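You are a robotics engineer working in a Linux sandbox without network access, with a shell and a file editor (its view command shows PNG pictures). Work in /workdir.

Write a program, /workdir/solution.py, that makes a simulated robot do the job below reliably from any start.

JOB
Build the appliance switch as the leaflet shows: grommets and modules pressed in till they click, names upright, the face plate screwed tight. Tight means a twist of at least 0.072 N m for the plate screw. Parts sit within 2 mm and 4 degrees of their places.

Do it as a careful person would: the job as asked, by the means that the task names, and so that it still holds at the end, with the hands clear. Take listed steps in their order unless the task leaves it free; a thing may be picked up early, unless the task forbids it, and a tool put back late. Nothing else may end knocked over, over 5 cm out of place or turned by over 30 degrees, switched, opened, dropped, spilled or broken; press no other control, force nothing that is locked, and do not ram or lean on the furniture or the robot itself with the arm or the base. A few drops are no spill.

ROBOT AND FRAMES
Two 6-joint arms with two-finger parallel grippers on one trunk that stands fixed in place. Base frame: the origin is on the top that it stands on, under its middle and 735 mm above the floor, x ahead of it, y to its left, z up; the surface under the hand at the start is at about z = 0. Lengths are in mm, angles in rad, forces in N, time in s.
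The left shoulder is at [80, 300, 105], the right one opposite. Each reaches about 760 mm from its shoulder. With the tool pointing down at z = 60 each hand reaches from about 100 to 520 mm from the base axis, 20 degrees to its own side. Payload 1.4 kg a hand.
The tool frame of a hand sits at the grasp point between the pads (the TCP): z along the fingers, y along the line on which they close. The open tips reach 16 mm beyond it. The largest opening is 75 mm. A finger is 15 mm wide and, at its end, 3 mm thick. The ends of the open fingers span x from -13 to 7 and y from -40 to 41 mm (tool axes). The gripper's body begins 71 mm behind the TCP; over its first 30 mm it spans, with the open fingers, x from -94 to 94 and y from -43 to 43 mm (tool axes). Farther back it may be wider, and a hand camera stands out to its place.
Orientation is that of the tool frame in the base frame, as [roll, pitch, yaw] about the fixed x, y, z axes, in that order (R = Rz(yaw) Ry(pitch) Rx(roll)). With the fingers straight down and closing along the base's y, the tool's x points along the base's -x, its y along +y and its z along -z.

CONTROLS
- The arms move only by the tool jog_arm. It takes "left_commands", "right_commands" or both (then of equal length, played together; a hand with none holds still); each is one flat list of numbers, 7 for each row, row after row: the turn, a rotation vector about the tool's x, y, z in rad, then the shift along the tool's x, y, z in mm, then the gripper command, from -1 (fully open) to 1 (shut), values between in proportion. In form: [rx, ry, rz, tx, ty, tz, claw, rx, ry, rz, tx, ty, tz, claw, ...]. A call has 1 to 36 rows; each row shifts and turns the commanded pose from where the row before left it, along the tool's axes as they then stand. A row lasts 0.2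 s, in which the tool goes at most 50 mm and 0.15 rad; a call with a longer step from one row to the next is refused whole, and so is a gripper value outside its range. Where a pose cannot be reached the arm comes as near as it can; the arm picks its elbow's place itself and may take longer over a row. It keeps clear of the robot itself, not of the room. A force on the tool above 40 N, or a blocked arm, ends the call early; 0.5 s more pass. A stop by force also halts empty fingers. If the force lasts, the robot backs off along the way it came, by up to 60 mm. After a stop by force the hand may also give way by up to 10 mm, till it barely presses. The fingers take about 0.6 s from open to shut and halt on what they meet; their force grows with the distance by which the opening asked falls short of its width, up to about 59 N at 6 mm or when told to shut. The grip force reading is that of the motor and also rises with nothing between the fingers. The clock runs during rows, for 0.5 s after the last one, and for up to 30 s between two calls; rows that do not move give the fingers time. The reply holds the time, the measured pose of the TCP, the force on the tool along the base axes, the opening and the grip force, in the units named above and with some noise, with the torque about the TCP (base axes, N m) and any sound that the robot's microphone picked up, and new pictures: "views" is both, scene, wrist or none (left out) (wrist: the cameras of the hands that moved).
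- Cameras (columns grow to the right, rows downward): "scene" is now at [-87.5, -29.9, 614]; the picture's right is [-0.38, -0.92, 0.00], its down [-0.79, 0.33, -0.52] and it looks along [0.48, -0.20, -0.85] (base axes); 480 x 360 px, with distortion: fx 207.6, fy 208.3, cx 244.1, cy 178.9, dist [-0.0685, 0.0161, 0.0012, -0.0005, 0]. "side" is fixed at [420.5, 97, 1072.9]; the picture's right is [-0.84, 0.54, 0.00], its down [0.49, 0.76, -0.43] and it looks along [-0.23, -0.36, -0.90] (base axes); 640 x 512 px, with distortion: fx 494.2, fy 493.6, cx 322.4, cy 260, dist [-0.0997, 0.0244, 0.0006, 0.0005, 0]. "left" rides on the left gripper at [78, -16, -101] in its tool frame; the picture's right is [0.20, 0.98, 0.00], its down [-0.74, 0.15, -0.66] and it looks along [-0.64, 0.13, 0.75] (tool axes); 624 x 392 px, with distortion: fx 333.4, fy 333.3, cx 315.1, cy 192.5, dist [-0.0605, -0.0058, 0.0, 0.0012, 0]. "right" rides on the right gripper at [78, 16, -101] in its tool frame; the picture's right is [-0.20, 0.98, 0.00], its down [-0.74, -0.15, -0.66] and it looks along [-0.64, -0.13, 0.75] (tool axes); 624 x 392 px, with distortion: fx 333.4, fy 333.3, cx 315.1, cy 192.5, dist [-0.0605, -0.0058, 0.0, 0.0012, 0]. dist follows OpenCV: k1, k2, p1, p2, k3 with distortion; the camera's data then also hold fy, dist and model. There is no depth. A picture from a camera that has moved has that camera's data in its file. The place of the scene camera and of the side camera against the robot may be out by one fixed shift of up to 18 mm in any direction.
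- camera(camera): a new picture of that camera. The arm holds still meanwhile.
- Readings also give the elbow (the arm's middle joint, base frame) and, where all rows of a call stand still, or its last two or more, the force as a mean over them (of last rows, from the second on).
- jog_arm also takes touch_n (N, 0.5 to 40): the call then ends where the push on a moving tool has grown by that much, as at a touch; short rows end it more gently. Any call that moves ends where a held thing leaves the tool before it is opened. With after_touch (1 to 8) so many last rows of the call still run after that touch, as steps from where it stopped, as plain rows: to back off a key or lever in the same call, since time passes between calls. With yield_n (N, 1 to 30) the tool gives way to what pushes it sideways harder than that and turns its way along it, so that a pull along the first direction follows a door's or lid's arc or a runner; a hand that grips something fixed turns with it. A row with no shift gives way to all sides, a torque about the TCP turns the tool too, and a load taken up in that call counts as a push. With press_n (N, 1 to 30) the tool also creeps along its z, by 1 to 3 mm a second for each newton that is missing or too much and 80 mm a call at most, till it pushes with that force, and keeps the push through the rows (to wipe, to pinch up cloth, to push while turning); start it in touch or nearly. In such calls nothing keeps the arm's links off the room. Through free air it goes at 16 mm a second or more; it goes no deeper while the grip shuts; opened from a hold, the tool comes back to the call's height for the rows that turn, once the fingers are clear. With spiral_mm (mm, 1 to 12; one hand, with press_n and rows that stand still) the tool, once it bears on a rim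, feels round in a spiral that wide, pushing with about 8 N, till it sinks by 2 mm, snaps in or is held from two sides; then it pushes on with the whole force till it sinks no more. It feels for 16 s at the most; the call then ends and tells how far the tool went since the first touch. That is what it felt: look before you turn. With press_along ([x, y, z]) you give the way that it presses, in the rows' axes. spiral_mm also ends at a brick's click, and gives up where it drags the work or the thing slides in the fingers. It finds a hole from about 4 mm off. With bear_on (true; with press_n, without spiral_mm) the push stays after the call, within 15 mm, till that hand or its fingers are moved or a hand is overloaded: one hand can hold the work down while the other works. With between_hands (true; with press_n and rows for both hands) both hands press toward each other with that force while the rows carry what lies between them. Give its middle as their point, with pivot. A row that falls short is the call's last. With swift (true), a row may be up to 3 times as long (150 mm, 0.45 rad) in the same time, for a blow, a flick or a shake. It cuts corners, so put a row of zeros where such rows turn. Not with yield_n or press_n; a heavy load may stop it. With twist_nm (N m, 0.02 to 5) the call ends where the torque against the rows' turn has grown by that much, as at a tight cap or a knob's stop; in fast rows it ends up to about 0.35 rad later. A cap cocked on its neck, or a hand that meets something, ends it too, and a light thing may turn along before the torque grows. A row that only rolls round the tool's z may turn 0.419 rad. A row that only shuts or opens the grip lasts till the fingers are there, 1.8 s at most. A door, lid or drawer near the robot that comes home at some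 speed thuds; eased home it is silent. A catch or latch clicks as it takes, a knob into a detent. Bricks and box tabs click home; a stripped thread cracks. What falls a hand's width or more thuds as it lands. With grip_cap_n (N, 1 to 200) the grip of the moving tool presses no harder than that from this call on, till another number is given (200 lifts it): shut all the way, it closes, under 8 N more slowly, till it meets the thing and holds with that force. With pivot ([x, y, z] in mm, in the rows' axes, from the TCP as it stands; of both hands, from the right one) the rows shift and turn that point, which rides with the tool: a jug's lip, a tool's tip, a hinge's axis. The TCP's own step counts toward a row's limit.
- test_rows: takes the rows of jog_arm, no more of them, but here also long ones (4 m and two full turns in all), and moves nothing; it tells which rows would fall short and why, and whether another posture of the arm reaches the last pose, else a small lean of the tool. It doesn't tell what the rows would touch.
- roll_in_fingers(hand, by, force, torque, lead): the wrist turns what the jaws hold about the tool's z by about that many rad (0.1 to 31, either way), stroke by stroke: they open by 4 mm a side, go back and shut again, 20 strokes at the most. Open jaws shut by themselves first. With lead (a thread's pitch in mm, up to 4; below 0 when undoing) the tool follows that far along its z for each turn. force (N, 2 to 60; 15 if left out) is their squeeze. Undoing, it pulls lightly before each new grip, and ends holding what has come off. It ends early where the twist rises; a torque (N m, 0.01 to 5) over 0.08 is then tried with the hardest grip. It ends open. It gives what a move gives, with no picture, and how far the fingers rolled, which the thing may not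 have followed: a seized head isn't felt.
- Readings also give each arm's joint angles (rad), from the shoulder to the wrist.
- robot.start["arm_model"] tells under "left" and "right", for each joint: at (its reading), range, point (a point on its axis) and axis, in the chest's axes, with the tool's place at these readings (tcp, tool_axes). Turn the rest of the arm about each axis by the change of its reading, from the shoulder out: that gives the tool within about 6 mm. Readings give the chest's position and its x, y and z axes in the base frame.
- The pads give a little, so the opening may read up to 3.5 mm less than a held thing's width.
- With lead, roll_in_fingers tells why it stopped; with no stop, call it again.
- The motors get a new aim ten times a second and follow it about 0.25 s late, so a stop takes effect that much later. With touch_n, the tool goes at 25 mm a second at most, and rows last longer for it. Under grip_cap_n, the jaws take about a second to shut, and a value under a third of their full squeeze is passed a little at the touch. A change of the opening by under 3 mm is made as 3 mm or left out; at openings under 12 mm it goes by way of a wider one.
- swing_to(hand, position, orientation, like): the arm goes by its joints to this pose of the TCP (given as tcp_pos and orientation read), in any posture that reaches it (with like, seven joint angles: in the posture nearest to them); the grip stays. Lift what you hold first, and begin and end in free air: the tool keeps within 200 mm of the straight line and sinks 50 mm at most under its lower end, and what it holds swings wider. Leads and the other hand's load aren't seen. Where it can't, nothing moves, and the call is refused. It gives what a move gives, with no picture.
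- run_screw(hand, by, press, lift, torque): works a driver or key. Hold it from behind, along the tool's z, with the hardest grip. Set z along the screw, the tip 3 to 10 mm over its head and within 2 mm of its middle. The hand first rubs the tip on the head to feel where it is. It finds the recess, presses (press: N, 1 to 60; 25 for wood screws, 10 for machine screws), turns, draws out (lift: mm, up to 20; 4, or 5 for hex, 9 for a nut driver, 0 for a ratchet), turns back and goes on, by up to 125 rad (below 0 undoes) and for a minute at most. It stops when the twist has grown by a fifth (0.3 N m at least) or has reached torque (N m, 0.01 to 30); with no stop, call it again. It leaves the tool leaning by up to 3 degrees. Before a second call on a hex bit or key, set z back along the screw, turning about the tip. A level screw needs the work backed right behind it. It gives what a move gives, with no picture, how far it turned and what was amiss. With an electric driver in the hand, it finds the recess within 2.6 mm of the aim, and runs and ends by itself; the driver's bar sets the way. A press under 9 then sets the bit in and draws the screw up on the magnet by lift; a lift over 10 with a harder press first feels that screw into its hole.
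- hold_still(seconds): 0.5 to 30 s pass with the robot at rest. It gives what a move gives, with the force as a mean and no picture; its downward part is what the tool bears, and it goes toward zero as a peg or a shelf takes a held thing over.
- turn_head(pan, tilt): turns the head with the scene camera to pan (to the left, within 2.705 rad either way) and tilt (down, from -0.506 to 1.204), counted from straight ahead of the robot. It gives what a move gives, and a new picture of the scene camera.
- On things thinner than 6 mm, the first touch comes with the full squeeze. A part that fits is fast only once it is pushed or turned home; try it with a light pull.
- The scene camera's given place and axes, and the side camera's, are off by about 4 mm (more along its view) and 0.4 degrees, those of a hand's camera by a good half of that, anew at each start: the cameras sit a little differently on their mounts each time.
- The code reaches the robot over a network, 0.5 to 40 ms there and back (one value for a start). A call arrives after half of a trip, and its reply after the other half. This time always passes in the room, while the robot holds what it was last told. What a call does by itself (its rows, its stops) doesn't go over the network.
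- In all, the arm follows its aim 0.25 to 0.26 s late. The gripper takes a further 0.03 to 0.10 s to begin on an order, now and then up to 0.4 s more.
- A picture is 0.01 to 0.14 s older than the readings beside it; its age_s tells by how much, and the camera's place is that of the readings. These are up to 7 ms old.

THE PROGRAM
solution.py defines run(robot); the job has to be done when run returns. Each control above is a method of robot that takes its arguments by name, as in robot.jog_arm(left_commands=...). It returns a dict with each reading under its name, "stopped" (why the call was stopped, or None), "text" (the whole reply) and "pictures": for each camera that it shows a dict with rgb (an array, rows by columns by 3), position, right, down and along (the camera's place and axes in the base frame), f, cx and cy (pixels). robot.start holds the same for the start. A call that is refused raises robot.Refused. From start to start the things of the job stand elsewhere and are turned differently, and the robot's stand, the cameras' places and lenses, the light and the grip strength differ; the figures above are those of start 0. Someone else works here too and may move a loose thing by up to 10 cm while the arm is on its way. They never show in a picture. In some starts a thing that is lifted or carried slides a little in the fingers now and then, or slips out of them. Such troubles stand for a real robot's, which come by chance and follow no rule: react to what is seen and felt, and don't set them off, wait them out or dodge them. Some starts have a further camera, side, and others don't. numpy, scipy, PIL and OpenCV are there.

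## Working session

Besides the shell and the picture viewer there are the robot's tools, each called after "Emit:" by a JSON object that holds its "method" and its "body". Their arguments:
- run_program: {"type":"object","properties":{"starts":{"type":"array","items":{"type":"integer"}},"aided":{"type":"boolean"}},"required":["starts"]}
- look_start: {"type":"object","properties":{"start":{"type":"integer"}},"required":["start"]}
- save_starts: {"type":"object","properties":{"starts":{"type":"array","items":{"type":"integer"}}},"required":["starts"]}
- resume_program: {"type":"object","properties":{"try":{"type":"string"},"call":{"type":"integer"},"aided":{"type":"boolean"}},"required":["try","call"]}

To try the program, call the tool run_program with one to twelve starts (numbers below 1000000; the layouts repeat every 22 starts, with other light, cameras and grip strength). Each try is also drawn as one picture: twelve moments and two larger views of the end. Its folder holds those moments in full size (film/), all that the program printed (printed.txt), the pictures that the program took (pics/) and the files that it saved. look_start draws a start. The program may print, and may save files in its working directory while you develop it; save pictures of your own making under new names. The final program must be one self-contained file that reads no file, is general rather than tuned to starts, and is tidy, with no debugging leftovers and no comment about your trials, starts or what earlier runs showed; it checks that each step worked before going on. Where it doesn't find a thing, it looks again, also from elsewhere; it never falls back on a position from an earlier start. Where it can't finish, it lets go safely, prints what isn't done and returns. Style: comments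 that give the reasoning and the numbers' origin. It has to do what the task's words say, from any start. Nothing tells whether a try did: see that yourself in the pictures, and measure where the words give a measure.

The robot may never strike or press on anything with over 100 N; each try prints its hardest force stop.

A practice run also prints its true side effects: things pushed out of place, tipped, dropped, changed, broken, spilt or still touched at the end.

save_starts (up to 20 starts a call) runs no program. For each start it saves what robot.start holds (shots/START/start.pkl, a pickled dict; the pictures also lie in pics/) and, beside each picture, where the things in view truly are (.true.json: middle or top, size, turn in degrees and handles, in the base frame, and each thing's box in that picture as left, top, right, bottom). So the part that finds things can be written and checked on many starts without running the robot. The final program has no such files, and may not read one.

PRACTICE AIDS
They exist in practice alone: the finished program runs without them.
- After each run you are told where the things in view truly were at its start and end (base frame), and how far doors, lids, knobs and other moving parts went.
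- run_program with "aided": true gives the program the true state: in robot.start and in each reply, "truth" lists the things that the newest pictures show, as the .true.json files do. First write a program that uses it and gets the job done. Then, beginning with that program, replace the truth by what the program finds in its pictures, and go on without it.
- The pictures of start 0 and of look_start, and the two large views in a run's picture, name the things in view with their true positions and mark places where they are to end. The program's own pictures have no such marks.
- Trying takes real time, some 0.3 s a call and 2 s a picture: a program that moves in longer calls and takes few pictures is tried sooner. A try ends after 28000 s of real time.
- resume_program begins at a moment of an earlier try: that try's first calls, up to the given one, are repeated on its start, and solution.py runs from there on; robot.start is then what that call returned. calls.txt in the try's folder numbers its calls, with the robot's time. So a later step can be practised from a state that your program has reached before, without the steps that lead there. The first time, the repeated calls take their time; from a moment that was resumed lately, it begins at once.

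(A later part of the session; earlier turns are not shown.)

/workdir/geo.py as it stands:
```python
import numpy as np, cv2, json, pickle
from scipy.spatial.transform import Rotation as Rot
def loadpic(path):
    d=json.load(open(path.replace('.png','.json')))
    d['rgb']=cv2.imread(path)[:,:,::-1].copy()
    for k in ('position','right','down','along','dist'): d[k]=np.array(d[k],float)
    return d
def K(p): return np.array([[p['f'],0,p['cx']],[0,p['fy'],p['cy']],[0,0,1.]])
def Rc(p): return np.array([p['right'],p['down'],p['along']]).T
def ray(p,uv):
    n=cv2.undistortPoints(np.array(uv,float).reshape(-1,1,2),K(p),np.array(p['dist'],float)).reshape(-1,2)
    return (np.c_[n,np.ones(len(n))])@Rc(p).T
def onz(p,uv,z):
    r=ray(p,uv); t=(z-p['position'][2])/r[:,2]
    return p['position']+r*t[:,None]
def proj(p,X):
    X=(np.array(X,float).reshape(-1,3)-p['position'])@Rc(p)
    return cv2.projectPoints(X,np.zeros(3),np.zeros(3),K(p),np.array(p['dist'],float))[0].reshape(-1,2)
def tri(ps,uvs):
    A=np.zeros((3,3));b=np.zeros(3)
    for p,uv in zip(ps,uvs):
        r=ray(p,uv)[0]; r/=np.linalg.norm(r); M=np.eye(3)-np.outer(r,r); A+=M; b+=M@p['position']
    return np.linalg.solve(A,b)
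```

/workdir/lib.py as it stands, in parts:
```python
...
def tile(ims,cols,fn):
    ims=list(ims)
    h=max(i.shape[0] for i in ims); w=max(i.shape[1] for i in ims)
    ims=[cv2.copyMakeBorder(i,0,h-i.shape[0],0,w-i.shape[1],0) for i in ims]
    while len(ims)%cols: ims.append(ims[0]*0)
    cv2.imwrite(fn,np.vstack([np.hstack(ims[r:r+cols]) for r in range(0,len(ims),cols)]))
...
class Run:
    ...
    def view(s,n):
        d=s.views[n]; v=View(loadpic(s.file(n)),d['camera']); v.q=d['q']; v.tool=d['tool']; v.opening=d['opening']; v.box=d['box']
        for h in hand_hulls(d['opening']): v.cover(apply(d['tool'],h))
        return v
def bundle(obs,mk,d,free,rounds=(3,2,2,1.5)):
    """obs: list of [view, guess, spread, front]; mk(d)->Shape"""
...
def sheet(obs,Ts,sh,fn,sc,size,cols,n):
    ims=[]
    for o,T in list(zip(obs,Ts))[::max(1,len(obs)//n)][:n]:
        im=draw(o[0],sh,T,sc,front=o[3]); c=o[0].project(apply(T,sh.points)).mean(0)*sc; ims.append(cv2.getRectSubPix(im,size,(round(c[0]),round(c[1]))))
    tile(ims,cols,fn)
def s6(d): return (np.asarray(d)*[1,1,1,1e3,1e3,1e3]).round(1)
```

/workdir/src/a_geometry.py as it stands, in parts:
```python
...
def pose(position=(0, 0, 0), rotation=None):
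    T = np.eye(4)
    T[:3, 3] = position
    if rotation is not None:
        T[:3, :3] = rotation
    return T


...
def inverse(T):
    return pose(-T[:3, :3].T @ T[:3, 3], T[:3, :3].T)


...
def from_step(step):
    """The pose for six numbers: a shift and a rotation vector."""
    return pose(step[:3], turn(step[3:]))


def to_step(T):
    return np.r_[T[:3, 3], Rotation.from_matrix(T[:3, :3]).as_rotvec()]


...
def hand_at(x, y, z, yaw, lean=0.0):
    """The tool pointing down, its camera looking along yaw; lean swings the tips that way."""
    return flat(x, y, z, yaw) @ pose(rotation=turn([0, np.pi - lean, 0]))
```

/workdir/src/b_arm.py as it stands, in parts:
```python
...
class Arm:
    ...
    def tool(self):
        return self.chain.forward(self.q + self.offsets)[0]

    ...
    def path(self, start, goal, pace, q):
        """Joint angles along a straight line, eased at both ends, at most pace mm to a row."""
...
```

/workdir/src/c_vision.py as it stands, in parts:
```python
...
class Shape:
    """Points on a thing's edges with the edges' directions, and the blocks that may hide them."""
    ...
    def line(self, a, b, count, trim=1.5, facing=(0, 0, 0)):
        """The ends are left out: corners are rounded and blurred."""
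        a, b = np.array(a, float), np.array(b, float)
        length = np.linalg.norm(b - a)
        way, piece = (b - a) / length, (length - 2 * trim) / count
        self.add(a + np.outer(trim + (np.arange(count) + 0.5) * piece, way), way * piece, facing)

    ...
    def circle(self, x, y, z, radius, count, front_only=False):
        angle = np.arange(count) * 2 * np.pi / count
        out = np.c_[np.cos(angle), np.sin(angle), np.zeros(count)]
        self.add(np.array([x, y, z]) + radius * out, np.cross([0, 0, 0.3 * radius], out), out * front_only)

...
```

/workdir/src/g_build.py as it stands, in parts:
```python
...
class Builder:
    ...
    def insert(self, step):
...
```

View /workdir/v/a.png

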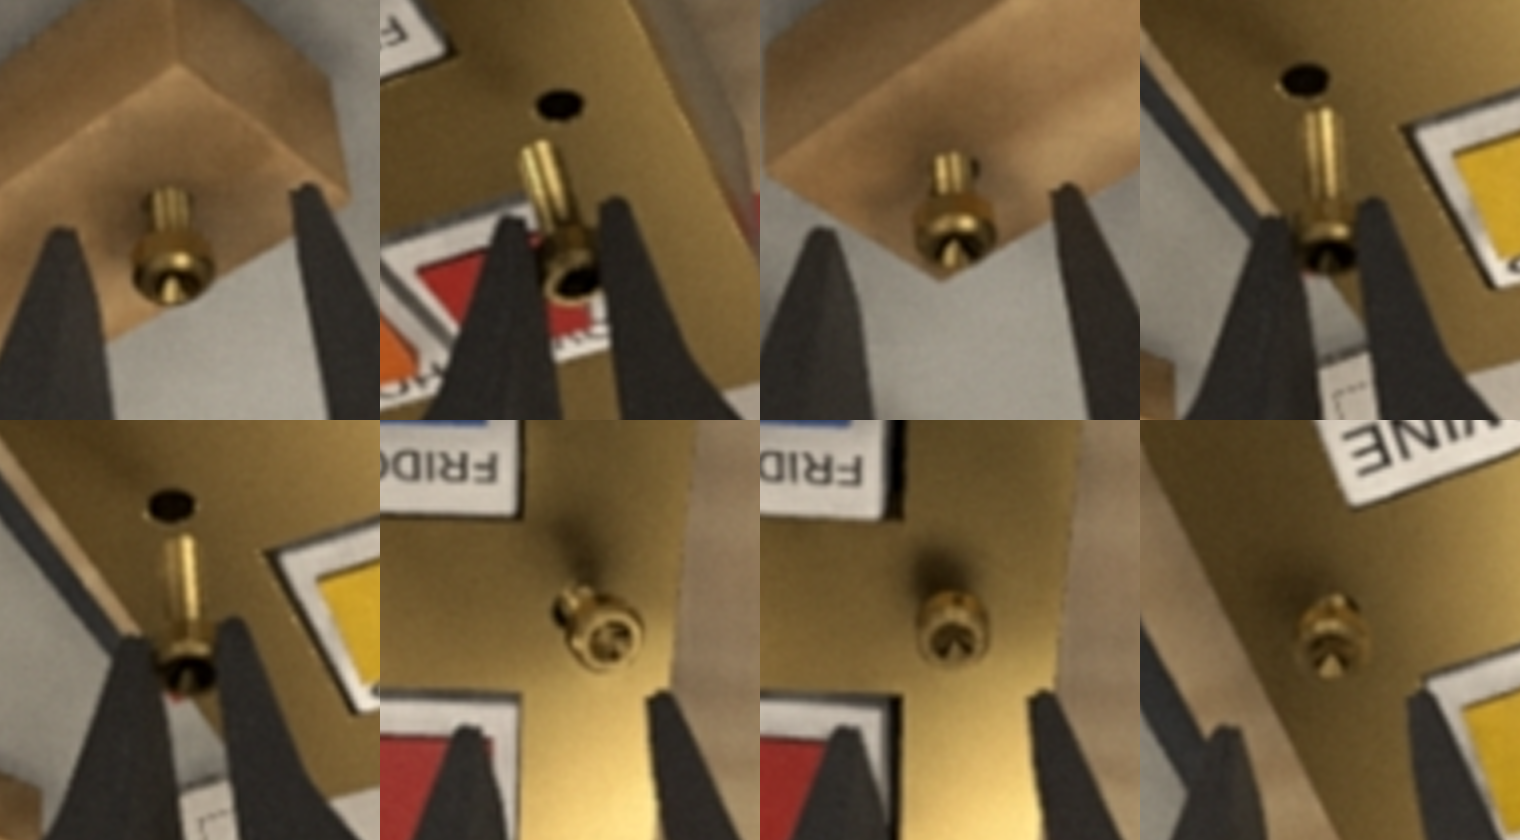

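```bash
cd /workdir; python3 - <<'E'
import json,glob
for n in range(22):
    d={}
    for f in glob.glob(f'shots/{n}/**/*.true.json',recursive=True):
        t=json.load(open(f)); t=t['things'] if isinstance(t,dict) else t
        for x in t:
            if any(k in x['name'] for k in('tool block','driver','way bar')): d[x['name'][:28]]=x
    print(n,[(k[-9:],[int(c) for c in x['centre']],[int(c) for c in x.get('size',[])],x.get('yaw'),x.get('tilt')) for k,x in sorted(d.items()) if 'shaft' not in k and 'way' not in k])
E
python3 - <<'E'
import cv2,glob,numpy as np
import sys; sys.path.insert(0,'/workdir')
from lib import tile
ims=[]
for n in range(11,22):
    f=glob.glob(f'/workdir/shots/{n}/**/*scene.png',recursive=True)[0]; im=cv2.imread(f)
    ims.append(cv2.resize(im[20:170,190:400],None,fx=1.8,fy=1.8,interpolation=cv2.INTER_CUBIC))
tile(ims,4,'/workdir/v/a.png')
E
```

```text
0 []
1 []
2 []
3 []
4 []
5 []
6 []
7 []
8 []
9 []
10 []
11 []
12 []
13 []
14 []
15 []
16 []
17 []
18 []
19 []
20 []
21 []
```

View /workdir/v/a.png

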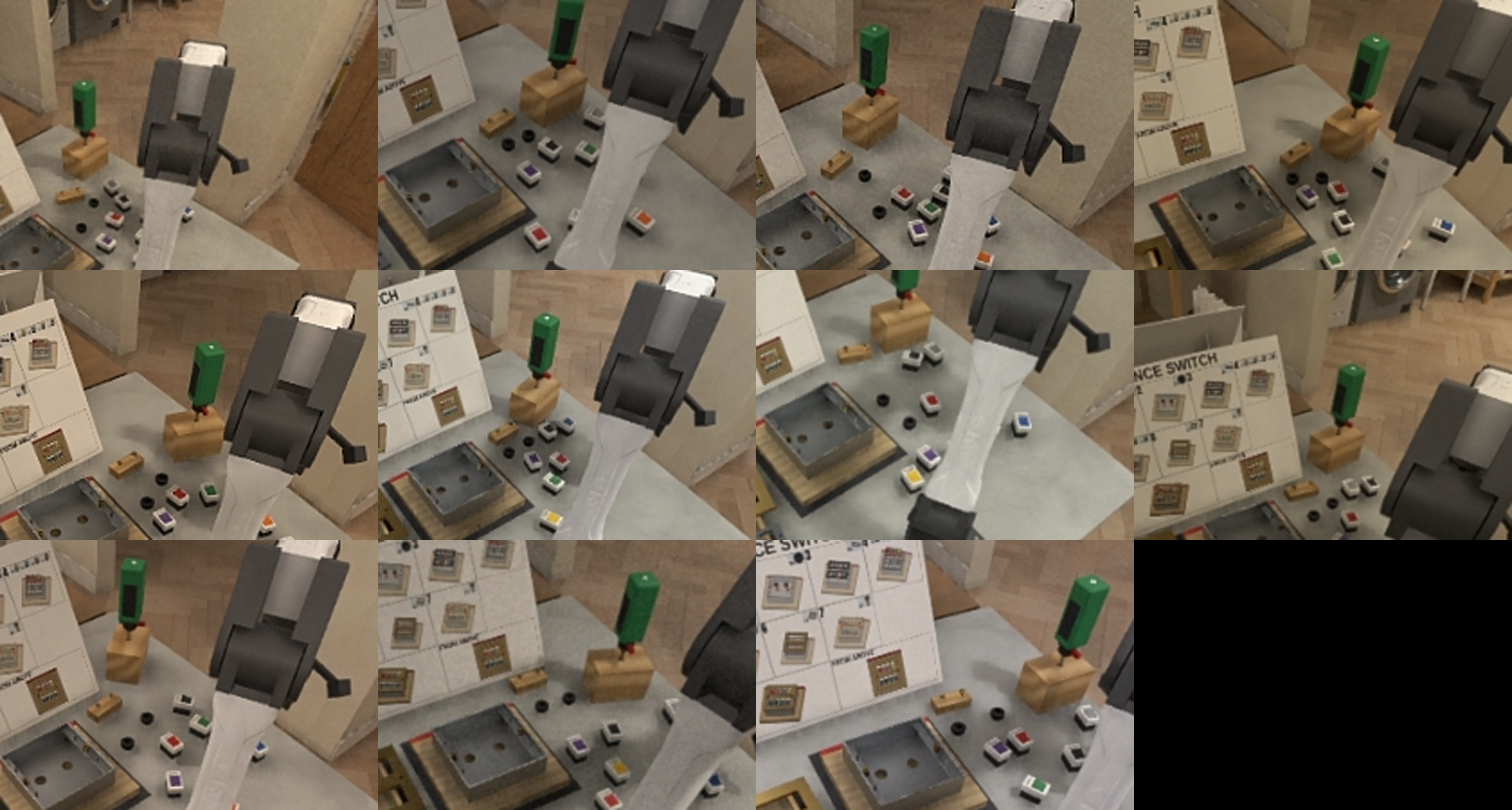

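```bash
cd /workdir; python3 - <<'E'
from t13 import *
r=Run('runs/024_start13')
M={m[0]:m for m in r.moves}
for i in [845,846,847,848,849,850,851,852,853,854,855,856,941,942,950,951,959,960,967,968,971,972]:
    n,k,x=r.log[i]
    if 'time' in x: print(i+1,k,x['time'],x['right_tcp_pos'],round(x['right_orientation'][2],2),x['right_ft_force'],x['right_torque'][2],x['right_opening'],x['right_grip_force'],(x['stopped'] or '')[11:40],(((M[i+1][3]-M[i+1][4])*1e3).round().astype(int).tolist()) if i+1 in M else '')
E
cat > t18.py <<'E'
from t13 import *
def mk(d):
    s=Shape()
    for side in(-1,1):
        s.line((side*d['r'],0,0),(side*d['r'],0,13),6,.5)
    s.circle(0,0,0,d['r'],8,front_only=True)
    s.circle(0,0,16,d['R'],12,front_only=True)
    s.circle(0,0,d['h'],d['R2'],12); s.facing[-12:]=-(s.points[-12:]-[0,0,d['h']])
    return s
r=Run('runs/024_start13'); st=pickle.load(open(r.d+'/states.pkl','rb'))
obs=[]; d=dict(r=2.0,R=4.4,h=19,R2=4.2)
for ns,foot in(((141,142,143),(3.9,0,30.2)),((148,149,150,151,152,153,154,155),(6.3,0,31.7))):
  for n in ns:
    v=r.view(n); H=inverse(hand_at(0,0,0,-np.pi/2,.3)); H[:3,3]=foot; G=v.tool@H
    fits=[Fit(v,mk(d),G@pose((0,0,18))@from_step([0,y,0,a,b,0])@pose((0,0,-18)),[1.5,1.5,1,.08,.08,.001],(4,3,2)) for y in(-1.5,0,1.5) for a in(-.15,0,.15) for b in(-.2,-.1,0,.1,.2)]
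    f=max(fits,key=lambda f:f.match); print(n,round(f.match,2),round(f.shown,2),s6(to_step(inverse(G)@f.pose)),sorted([round(x.match,2) for x in fits])[::-1][:12:3])
    obs.append([v,f.pose,[1,1,.3,.05,.05,.001],None])
d,Ts=bundle(obs,mk,d,list(d))
sheet(obs,Ts,mk(d),'v/a.png',5,(250,380),6,12)
E
python3 t18.py
```

```text
846 {} 1625.3 [356.6, -351.7, 96.2] -1.89 [3.7, -0.1, 1.7] -0.05 17.6 0.0  [4, -13, 7, -9, -3, -11]
847 {} 1628.0 [358.4, -352.3, 97.3] -1.88 [-4.4, -0.6, -2.1] 0.09 17.6 0.1  [-2, -4, 3, -3, -1, -1]
848 {} 1629.5 [357.9, -352.6, 86.5] -1.89 [-1.2, 0.4, 0.6] 0.01 17.6 0.1  [0, 3, 3, -3, 0, -3]
849 {} 1630.5 [357.6, -353.0, 86.9] -1.89 [-1.0, 1.0, -2.0] -0.03 17.6 0.1  [1, -16, 3, -3, -1, -3]
850 {} 1631.6 [357.9, -352.8, 83.7] -1.89 [-1.7, 0.0, 0.4] -0.04 17.6 0.0  [2, 11, 2, -1, 1, -1]
851 {} 1632.7 [358.2, -351.3, 83.9] -1.88 [3.5, 0.4, 4.2] 0.03 17.6 0.0  [-5, 11, 13, -7, -16, -2]
852 {} 1633.7 [357.9, -352.4, 84.1] -1.89 [4.1, 0.1, 2.0] 0.01 17.6 0.0  [2, -2, 1, -2, -2, 0]
853 {} 1635.8 [356.2, -353.5, 88.4] -1.88 [-3.6, 1.2, -1.3] 0.05 17.6 0.0  [0, 12, -14, 8, 2, 10]
854 {} 1636.7 [356.2, -353.7, 88.5] -1.88 [-4.1, 0.9, -1.0] 0.06 17.6 0.1  [0, 13, -14, 8, 1, 10]
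855 {} 1637.7 [356.3, -353.8, 88.6] -1.88 [-4.5, 1.2, -1.3] 0.06 17.6 0.1  [0, 13, -14, 8, 1, 10]
856 {} 1638.6 [356.3, -353.9, 88.6] -1.88 [-4.2, 1.0, -1.7] 0.03 17.6 0.1  [0, 13, -14, 8, 1, 10]
857 {} 1639.5 [356.3, -353.9, 88.7] -1.88 [-3.5, 1.2, -1.4] 0.07 17.6 0.1  [0, 13, -13, 7, 1, 10]
942 {} 1952.3 [358.6, -352.8, 84.0] -1.88 [-4.2, 1.0, -0.4] 0.06 7.6 52.2  
943 {'twist_nm': 0.08} 1965.5 [351.1, -353.6, 83.8] 1.61 [4.0, -1.1, 2.4] 0.08 7.6 51.6  [-2, -17, 19, -7, -7, 15]
951 {} 1980.5 [358.9, -352.6, 85.5] -1.89 [0.0, 2.1, 1.9] 0.04 7.2 51.9  
952 {'twist_nm': 0.08} 1993.3 [350.8, -353.5, 85.2] 1.73 [-2.2, 0.3, 0.3] -0.1 7.6 51.9 row 32 (right hand): the torq [0, 0, 0, 0, 0, 0]
960 {} 2008.0 [357.6, -353.7, 86.3] -1.89 [-3.4, 0.7, -0.6] 0.04 7.6 51.9  
961 {'twist_nm': 0.08} 2011.2 [355.5, -353.9, 87.8] -2.16 [0.6, 0.5, 0.3] 0.04 0.0 40.0 row 8 (right hand): the held  [0, 0, 0, 0, 0, 0]
968 {} 2019.5 [357.8, -352.8, 85.9] -1.89 [-3.2, 1.0, 0.1] 0.07 7.6 52.1  
969 {'twist_nm': 0.08} 2027.9 [353.2, -355.9, 85.6] 2.64 [-1.4, 0.5, -0.4] 0.01 7.2 52.3 row 22 (right hand): the torq [0, 0, 0, 0, 0, 0]
972 {} 2036.1 [357.7, -353.3, 85.0] -1.88 [-3.5, 1.1, 0.4] 0.01 7.2 51.8  
973 {} 2040.6 [354.4, -355.9, 85.1] -3.06 [2.6, 0.3, 1.0] 0.21 7.6 52.1  [-4, 4, -4, 8, -7, 31]
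141 1.0 0.67 [ -3.   -1.1  -0.2 -39.1 178.9   1.9] [np.float64(1.0), np.float64(0.89), np.float64(0.88), np.float64(0.83)]
142 0.89 0.68 [ -2.8  -0.9   0.3 -71.4 172.8   3.3] [np.float64(0.89), np.float64(0.88), np.float64(0.83), np.float64(0.75)]
143 1.0 0.67 [  -2.4   -0.9    0.6 -132.1  150.4   -4.8] [np.float64(1.0), np.float64(0.93), np.float64(0.89), np.float64(0.87)]
148 1.0 0.64 [  -1.5   -4.3    0.1 -232.4   93.1    4.6] [np.float64(1.0), np.float64(0.94), np.float64(0.84), np.float64(0.79)]
149 0.94 0.64 [  0.5  -0.5   0.1 -22.6  -5.8   0. ] [np.float64(0.94), np.float64(0.94), np.float64(0.88), np.float64(0.82)]
150 0.94 0.64 [   0.3   -1.2   -0.1 -111.2    8.6   -0.7] [np.float64(0.94), np.float64(0.94), np.float64(0.89), np.float64(0.85)]
151 1.0 0.64 [   0.5   -0.8    0.5 -118.8   -5.2   -5.7] [np.float64(1.0), np.float64(0.94), np.float64(0.89), np.float64(0.83)]
152 0.94 0.57 [  0.5   0.2   1.  -54.   -4.7  -2.9] [np.float64(0.94), np.float64(0.88), np.float64(0.78), np.float64(0.75)]
153 0.95 0.68 [ -0.2   4.1   0.3 159.6 -21.1  -1.6] [np.float64(0.95), np.float64(0.89), np.float64(0.88), np.float64(0.84)]
154 0.84 0.68 [ -0.1   3.6  -0.  148.1 -22.6  -1.7] [np.float64(0.84), np.float64(0.79), np.float64(0.78), np.float64(0.74)]
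155 0.79 0.68 [-0.5  2.2  0.3 68.9  7.7  0.6] [np.float64(0.79), np.float64(0.72), np.float64(0.71), np.float64(0.69)]
{'r': 2.05, 'R': 4.72, 'h': 21.02, 'R2': 2.58} median miss 0.13
```

View /workdir/v/a.png

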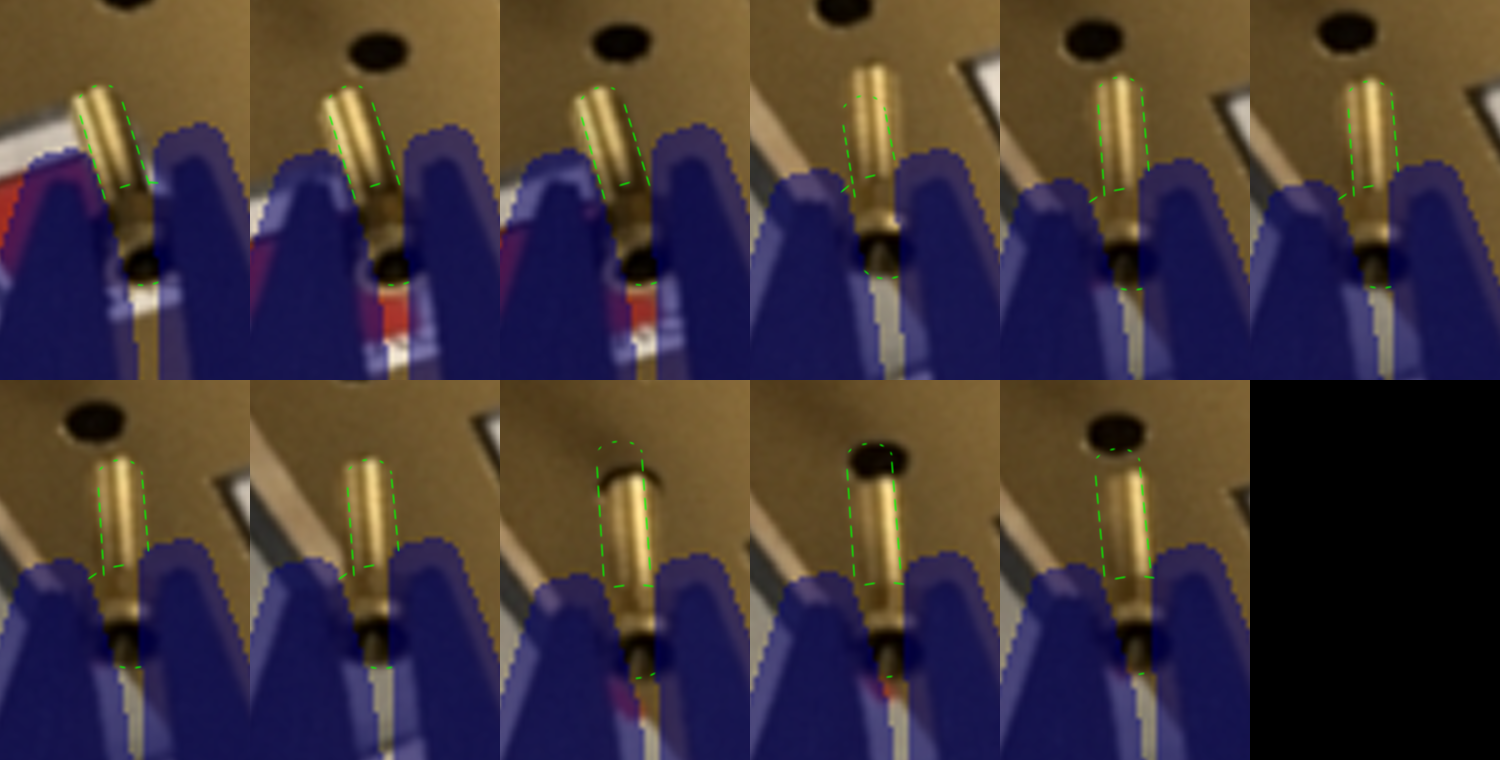

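```bash
cd /workdir; wc -l src/*.py; cat mk.sh; cat src/a_geometry.py src/b_arm.py
```

```text
   88 src/a_geometry.py
  279 src/b_arm.py
  206 src/c_vision.py
  144 src/d_shapes.py
  125 src/e_eye.py
  227 src/f_table.py
  396 src/g_build.py
 1465 total
#!/bin/bash
cd /workdir; rm -f resume.txt; [ -n "$1" ] && echo "$1" > resume.txt
cat src/*.py dev.py dev2.py > solution.py; python3 -c "exec(open('/workdir/solution.py').read())" && python3 -m pyflakes <(cat src/*.py) 2>/dev/null; date
"""Builds the appliance switch with the right arm, guided by that arm's hand camera."""
import itertools
from functools import partial

import cv2
import numpy as np
from scipy import ndimage, optimize
from scipy.spatial.transform import Rotation


class Failed(Exception):
    """A step that did not work; the message says what was seen or felt."""


# ---------------------------------------------------------------------------------------------
# Poses: 4 x 4 matrices, in mm and rad
# ---------------------------------------------------------------------------------------------

def turn(vector):
    return cv2.Rodrigues(np.asarray(vector, float))[0]


def pose(position=(0, 0, 0), rotation=None):
    T = np.eye(4)
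    T[:3, 3] = position
    if rotation is not None:
        T[:3, :3] = rotation
    return T


def flat(x=0, y=0, z=0, yaw=0):
    return pose((x, y, z), turn([0, 0, yaw]))


def inverse(T):
    return pose(-T[:3, :3].T @ T[:3, 3], T[:3, :3].T)


def apply(T, points):
    return np.asarray(points, float) @ T[:3, :3].T + T[:3, 3]


def from_step(step):
    """The pose for six numbers: a shift and a rotation vector."""
    return pose(step[:3], turn(step[3:]))


def to_step(T):
    return np.r_[T[:3, 3], Rotation.from_matrix(T[:3, :3]).as_rotvec()]


def gap(goal, now):
    """The shift and the turn, in base axes, that lead from one pose to another."""
    return np.r_[goal[:3, 3] - now[:3, 3], to_step(goal @ inverse(now))[3:]]


def moved(T, x=0, y=0, z=0):
    return pose((x, y, z)) @ T


def at_height(T, z):
    return moved(T, z=z - T[2, 3])


def yaw_of(T):
    return np.arctan2(T[1, 0], T[0, 0])


def tilt_of(T):
    return np.arccos(np.clip(T[2, 2], -1, 1))


def wrap(angle, period=2 * np.pi):
    return (angle + period / 2) % period - period / 2


def heading(angle):
    return np.array([np.cos(angle), np.sin(angle)])


def apart(A, B):
    """The distance of two poses, seen from above."""
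    return np.linalg.norm(A[:2, 3] - B[:2, 3])


def hand_at(x, y, z, yaw, lean=0.0):
    """The tool pointing down, its camera looking along yaw; lean swings the tips that way."""
    return flat(x, y, z, yaw) @ pose(rotation=turn([0, np.pi - lean, 0]))


# ---------------------------------------------------------------------------------------------
# The arm
# ---------------------------------------------------------------------------------------------

JOINTS = [0, 1, 3, 4, 5, 6]                                 # the third of the seven never moves
STIFFNESS = np.array([80, 80, 80, 10, 10, 10]) * 1e3        # N mm/rad: force read over lag read
FRICTION = np.array([5, 10, 11, 11, 7, 6]) * 1e-3           # rad by which a moving joint trails


def eased(rows):
    """Shares of a way, slow at both ends and nowhere faster than in so many even rows."""
    rows = int(np.ceil(rows * np.pi / 2)) + 1
    return (1 - np.cos(np.arange(1, rows + 1) * np.pi / rows)) / 2


class Chain:
    """The arm's kinematics, from robot.start["arm_model"]."""

    def __init__(self, start, side):
        model, chest = start["arm_model"][side], np.array(start["chest position"])
        self.rest = np.array(model["at"])[JOINTS]
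        self.limits = np.array(model["range"])[JOINTS]
        self.points = np.array(model["point"])[JOINTS] + chest
        axes = np.array(model["axis"])[JOINTS]
        self.axes = axes / np.linalg.norm(axes, axis=1, keepdims=True)
        self.tool = pose(model["tcp"] + chest,
                         Rotation.from_matrix(np.transpose(model["tool_axes"])).as_matrix())

    def forward(self, q):
        """The tool's pose and its Jacobian."""
        R, t, axes, points = np.eye(3), np.zeros(3), [], []
        for axis, point, angle in zip(self.axes, self.points, q - self.rest):
            axes.append(R @ axis)
            points.append(R @ point + t)
            R = R @ turn(axis * angle)
            t = points[-1] - R @ point
        T = pose(t, R) @ self.tool
        return T, np.vstack([np.cross(axes, T[:3, 3] - points).T, np.transpose(axes)])

    def solve(self, goal, q):
        """The joint angles near q that give this pose, or None."""
        for _ in range(40):
            T, J = self.forward(q)
            step = np.linalg.lstsq(J, gap(goal, T), rcond=None)[0]
            if abs(step).max() < 1e-5:
                return q
            q = q + step * min(1, 0.3 / abs(step).max())
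        return None


class Arm:
    """Moves the hand to true poses in spite of joint offsets, sag and friction.

    A joint comes to rest short of its aim by sag + friction in the way it last went. The sag is
    tracked from move to move and both are added to the aim. Since rows are steps from the last
    commanded pose, that pose is kept here as well.
    """

    def __init__(self, robot, side):
        self.robot, self.side = robot, side
        self.chain = Chain(robot.start, side)
        self.axis = self.chain.points[0, :2]        # where the arm's first joint stands
        self.offsets = np.zeros(6)                  # true joint angle minus reading
        self.sag = np.zeros(6)
        self.ring = 290                             # how far from its axis the hand swings freely
        self.claw = -1.0
        self.heard = ""
        self.read(robot.start)
        self.aim = self.q.copy()

    def read(self, reply):
        """Takes in a reply. Joint and pose readings are merged, each weighed by its noise."""
        self.reply = reply
        q = np.array(reply[self.side + "_joint angles"])[JOINTS]
        told = pose(reply[self.side + "_tcp_pos"],
                    Rotation.from_euler("xyz", reply[self.side + "_orientation"]).as_matrix())
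        T, J = self.chain.forward(q)
        weight = 1 / np.array([0.15] * 3 + [1.5e-3] * 3)
        rows = np.vstack([J * weight[:, None], np.eye(6) / 0.7e-3])
        self.q = q + np.linalg.lstsq(rows, np.r_[gap(told, T) * weight, np.zeros(6)], rcond=None)[0]
        self.opening = reply[self.side + "_opening"]
        self.heard += str(reply.get("heard", ""))

    @property
    def tool(self):
        return self.chain.forward(self.q + self.offsets)[0]

    def joints_for(self, goal, near=None, margin=0.02):
        """The readings at which the hand truly has this pose, or None if it is out of reach."""
        if near is None:
            # The posture at the start, swung toward the goal and rolled to its yaw.
            bearing = np.arctan2(*(goal[:2, 3] - self.axis)[::-1])
            near = np.r_[bearing, self.chain.rest[1:5], wrap(bearing - yaw_of(goal) + np.pi)]
        q = self.chain.solve(goal, near + self.offsets)
        if q is None:
            return None
        q = q - self.offsets
        low, high = self.chain.limits.T
        return q if ((q > low + margin) & (q < high - margin)).all() else None

    def leaned(self, goal):
        """The pose with the tips swung outward as far as the wrist's range makes necessary."""
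        out = goal[:2, 3] - self.axis
        hinge = np.array([out[1], -out[0], 0]) / np.linalg.norm(out)
        for lean in np.arange(0, 0.9, 0.03):
            T = pose(goal[:3, 3], turn(lean * hinge) @ goal[:3, :3])
            if self.joints_for(T, margin=0.035) is not None:
                return T
        raise Failed("a pose is out of reach")

    def play(self, rows, **options):
        """Plays rows, each a step of the tool as to_step() gives it."""
        numbers = [float(value) for step in rows for value in (*step[3:], *step[:3], self.claw)]
        self.read(self.robot.jog_arm(**{self.side + "_commands": numbers}, **options))
        if self.reply["stopped"] or any("out of reach" in key for key in self.reply):
            self.aim = self.q.copy()
            raise Failed(self.reply["stopped"] or "a pose was out of reach")

    def send(self, aims, **options):
        """Plays a list of joint aims, one to a row."""
        for first in range(0, len(aims), 36):
            some = aims[first:first + 36]
            poses = [self.chain.forward(aim)[0] for aim in [self.aim, *some]]
            self.aim = some[-1]
            self.play([to_step(inverse(a) @ b) for a, b in zip(poses, poses[1:])], **options)

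    def anchor(self):
        """Makes the commanded pose known: swing_to is the one control that sets it outright."""
        self.aim = self.q + self.sag
        T = self.chain.forward(self.aim)[0]
        self.read(self.robot.swing_to(
            hand=self.side, position=T[:3, 3].tolist(),
            orientation=Rotation.from_matrix(T[:3, :3]).as_euler("xyz").tolist(),
            like=self.reply[self.side + "_joint angles"]))

    def path(self, start, goal, pace, q):
        """Joint angles along a straight line, eased at both ends, at most pace mm to a row."""
        step = gap(goal, start)
        rows = max(np.linalg.norm(step[:3]) / pace, np.linalg.norm(step[3:]) / min(0.13, pace / 200))
        path = []
        for share in eased(rows):
            q = self.joints_for(pose(start[:3, 3] + share * step[:3],
                                     turn(share * step[3:]) @ start[:3, :3]), q)
            if q is None:
                raise Failed("a pose on the way is out of reach")
            path.append(q)
        return path

    def move(self, *goals, pace=40, learn=True, **options):
        """Goes through these poses along straight lines."""
        start, path = self.tool, [self.q]
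        for goal in goals:
            path += self.path(start, goal, pace, path[-1])
            start = goal
        self.follow(path, learn, **options)

    def swing(self, start, end):
        """Joint angles straight from one posture to another, eased at both ends."""
        poses = [self.chain.forward(q)[0] for q in np.linspace(start, end, 11)]
        steps = np.array([to_step(inverse(a) @ b) for a, b in zip(poses, poses[1:])])
        rows = 10 * max(np.linalg.norm(steps[:, :3], axis=1).max() / 40,
                        np.linalg.norm(steps[:, 3:], axis=1).max() / 0.13)
        return [start + share * (end - start) for share in eased(rows)]

    def way_out(self, T, height):
        """The poses that lead from T up to a height and in to where the arm can swing freely."""
        way = [T]
        if T[2, 3] < height - 3:
            way.append(self.leaned(at_height(T, height)))
        if self.reach(T) > self.ring + 1:
            way.append(self.leaned(self.drawn_in(way[-1], self.ring)))
        return way

    def reach(self, T):
        return np.linalg.norm(T[:2, 3] - self.axis)

    def drawn_in(self, T, reach):
        return moved(T, *((T[:2, 3] - self.axis) * min(0, reach / self.reach(T) - 1)))

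    def travel(self, goal, height=105):
        """Goes to a pose over the top of what is on the table, the TCP at this height or more."""
        start, goal, path = self.tool, self.leaned(goal), [self.q]
        out, back = self.way_out(start, height), self.way_out(goal, height)[::-1]
        for a, b in zip(out, out[1:]):
            path += self.path(a, b, 40, path[-1])
        path += self.swing(path[-1], self.joints_for(back[0]))
        for a, b in zip(back, back[1:]):
            path += self.path(a, b, 40, path[-1])
        self.follow(path)

    def follow(self, path, learn=True, **options):
        """Plays a path of joint angles. In touch with things, learn is to be off."""
        lag, aims, ways = self.aim - self.q - self.sag, [], np.zeros(6)
        for before, q in zip(path, path[1:]):
            # A joint that turns about first has to be led through its friction; one that hardly
            # moves keeps its lag, as breaking it loose would only scatter it.
            share = np.clip(abs(q - before) / 0.004, 0, 1)
            lag = lag + share * (np.sign(q - before) * FRICTION * 0.8 - lag)
            ways = ways + share * (np.sign(q - before) - ways)
            aims.append(q + self.sag + np.clip(lag, -1.5 * FRICTION, 1.5 * FRICTION))
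        self.send(aims, **options)
        if learn:
            self.sag += 0.3 * abs(ways) * (self.aim - self.q - self.sag - ways * FRICTION)

    def shake(self, q, used=True):
        """Brings the joints in use to q by a dying shake, which frees them from their friction."""
        aim = np.where(used, q + self.sag, self.aim)
        swing = FRICTION * [1, 1, -1, 1, 1, 1] * used       # the elbow against shoulder and wrist
        self.send([aim + swing * size * (-1) ** k for k, size in enumerate(np.linspace(2.8, 0.9, 10))]
                  + [aim])
        self.sag += 0.6 * (self.aim - self.q - self.sag) * used

    def jacobian(self, point):
        """For a point that rides with the tool."""
        T, J = self.chain.forward(self.q + self.offsets)
        J[:3] += np.cross(J[3:].T, T[:3, :3] @ point).T
        return J

    def settle(self, goal, point=(0, 0, 0), within=0.45, above=0.0, tries=7, afresh=True):
        """Brings a point of the tool to where the goal pose has it, within so many mm.

        With above, it stops that much higher, on the arc on which sink() then comes to the goal.
        """
        allowed = np.array([within, within, 2 * within, 0.015, 0.015, 0.008])
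        target = self.joints_for(goal, self.q)
        if target is None:
            raise Failed("a pose is out of reach")
        if afresh:
            self.shake(target + np.eye(6)[1] * above / self.jacobian(point)[2, 1])
        for _ in range(tries):
            J = self.jacobian(point)
            if above:
                J = J - np.outer(J[:, 1], J[2]) / J[2, 1]
            J = J / allowed[:, None]
            error = J @ (target - self.q)
            if abs(error).max() < 1:
                return True
            # Each joint that is shaken comes to rest some 1.5 mrad off: use those that leave least.
            options = []
            for used in map(np.array, itertools.product((False, True), repeat=6)):
                if used.any() and not (above and used[1]):
                    change = np.zeros(6)
                    change[used] = np.linalg.lstsq(J[:, used], error, rcond=None)[0]
                    left = np.sum((error - J @ change) ** 2) + np.sum((1.2e-3 * J[:, used]) ** 2)
                    options.append((left + 0.01 * used.sum() + np.sum((change / 0.03) ** 2), change, used))
            _, change, used = min(options, key=lambda option: option[0])
            self.shake(self.q + change, used)
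        return False

    def sink(self, depth, point=(0, 0, 0)):
        """Lowers the hand by the shoulder alone. The other joints stay stuck, so the line is kept."""
        change = -depth / self.jacobian(point)[2, 1]
        aim = self.aim.copy()
        aim[1] = self.q[1] + self.sag[1] + change + np.sign(change) * FRICTION[1]
        rows = 2 + int(abs(depth) / 3)
        self.send([self.aim + (aim - self.aim) * (k + 1) / rows for k in range(rows)])

    def level(self, height, within=0.8):
        """Brings the TCP to a height that it is near already."""
        for _ in range(4):
            if abs(self.tool[2, 3] - height) > within:
                self.sink(self.tool[2, 3] - height)

    def lag_for(self, force, point=(0, 0, 0)):
        """How far the aims must lie beyond the joints for this force at a point of the tool."""
        return self.jacobian(point)[:3].T @ force / STIFFNESS

    def ramp(self, aim, rows):
        self.send([self.aim + (aim - self.aim) * (k + 1) / rows for k in range(rows)])

    def ask(self, opening):
        """Sets the opening in mm for the rows to come; 0 is the hardest grip."""
        self.claw = float(np.clip(1 - opening / 37.5, -1, 1))

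    def grip(self, opening):
        self.ask(opening)
        self.play([np.zeros(6)])
```

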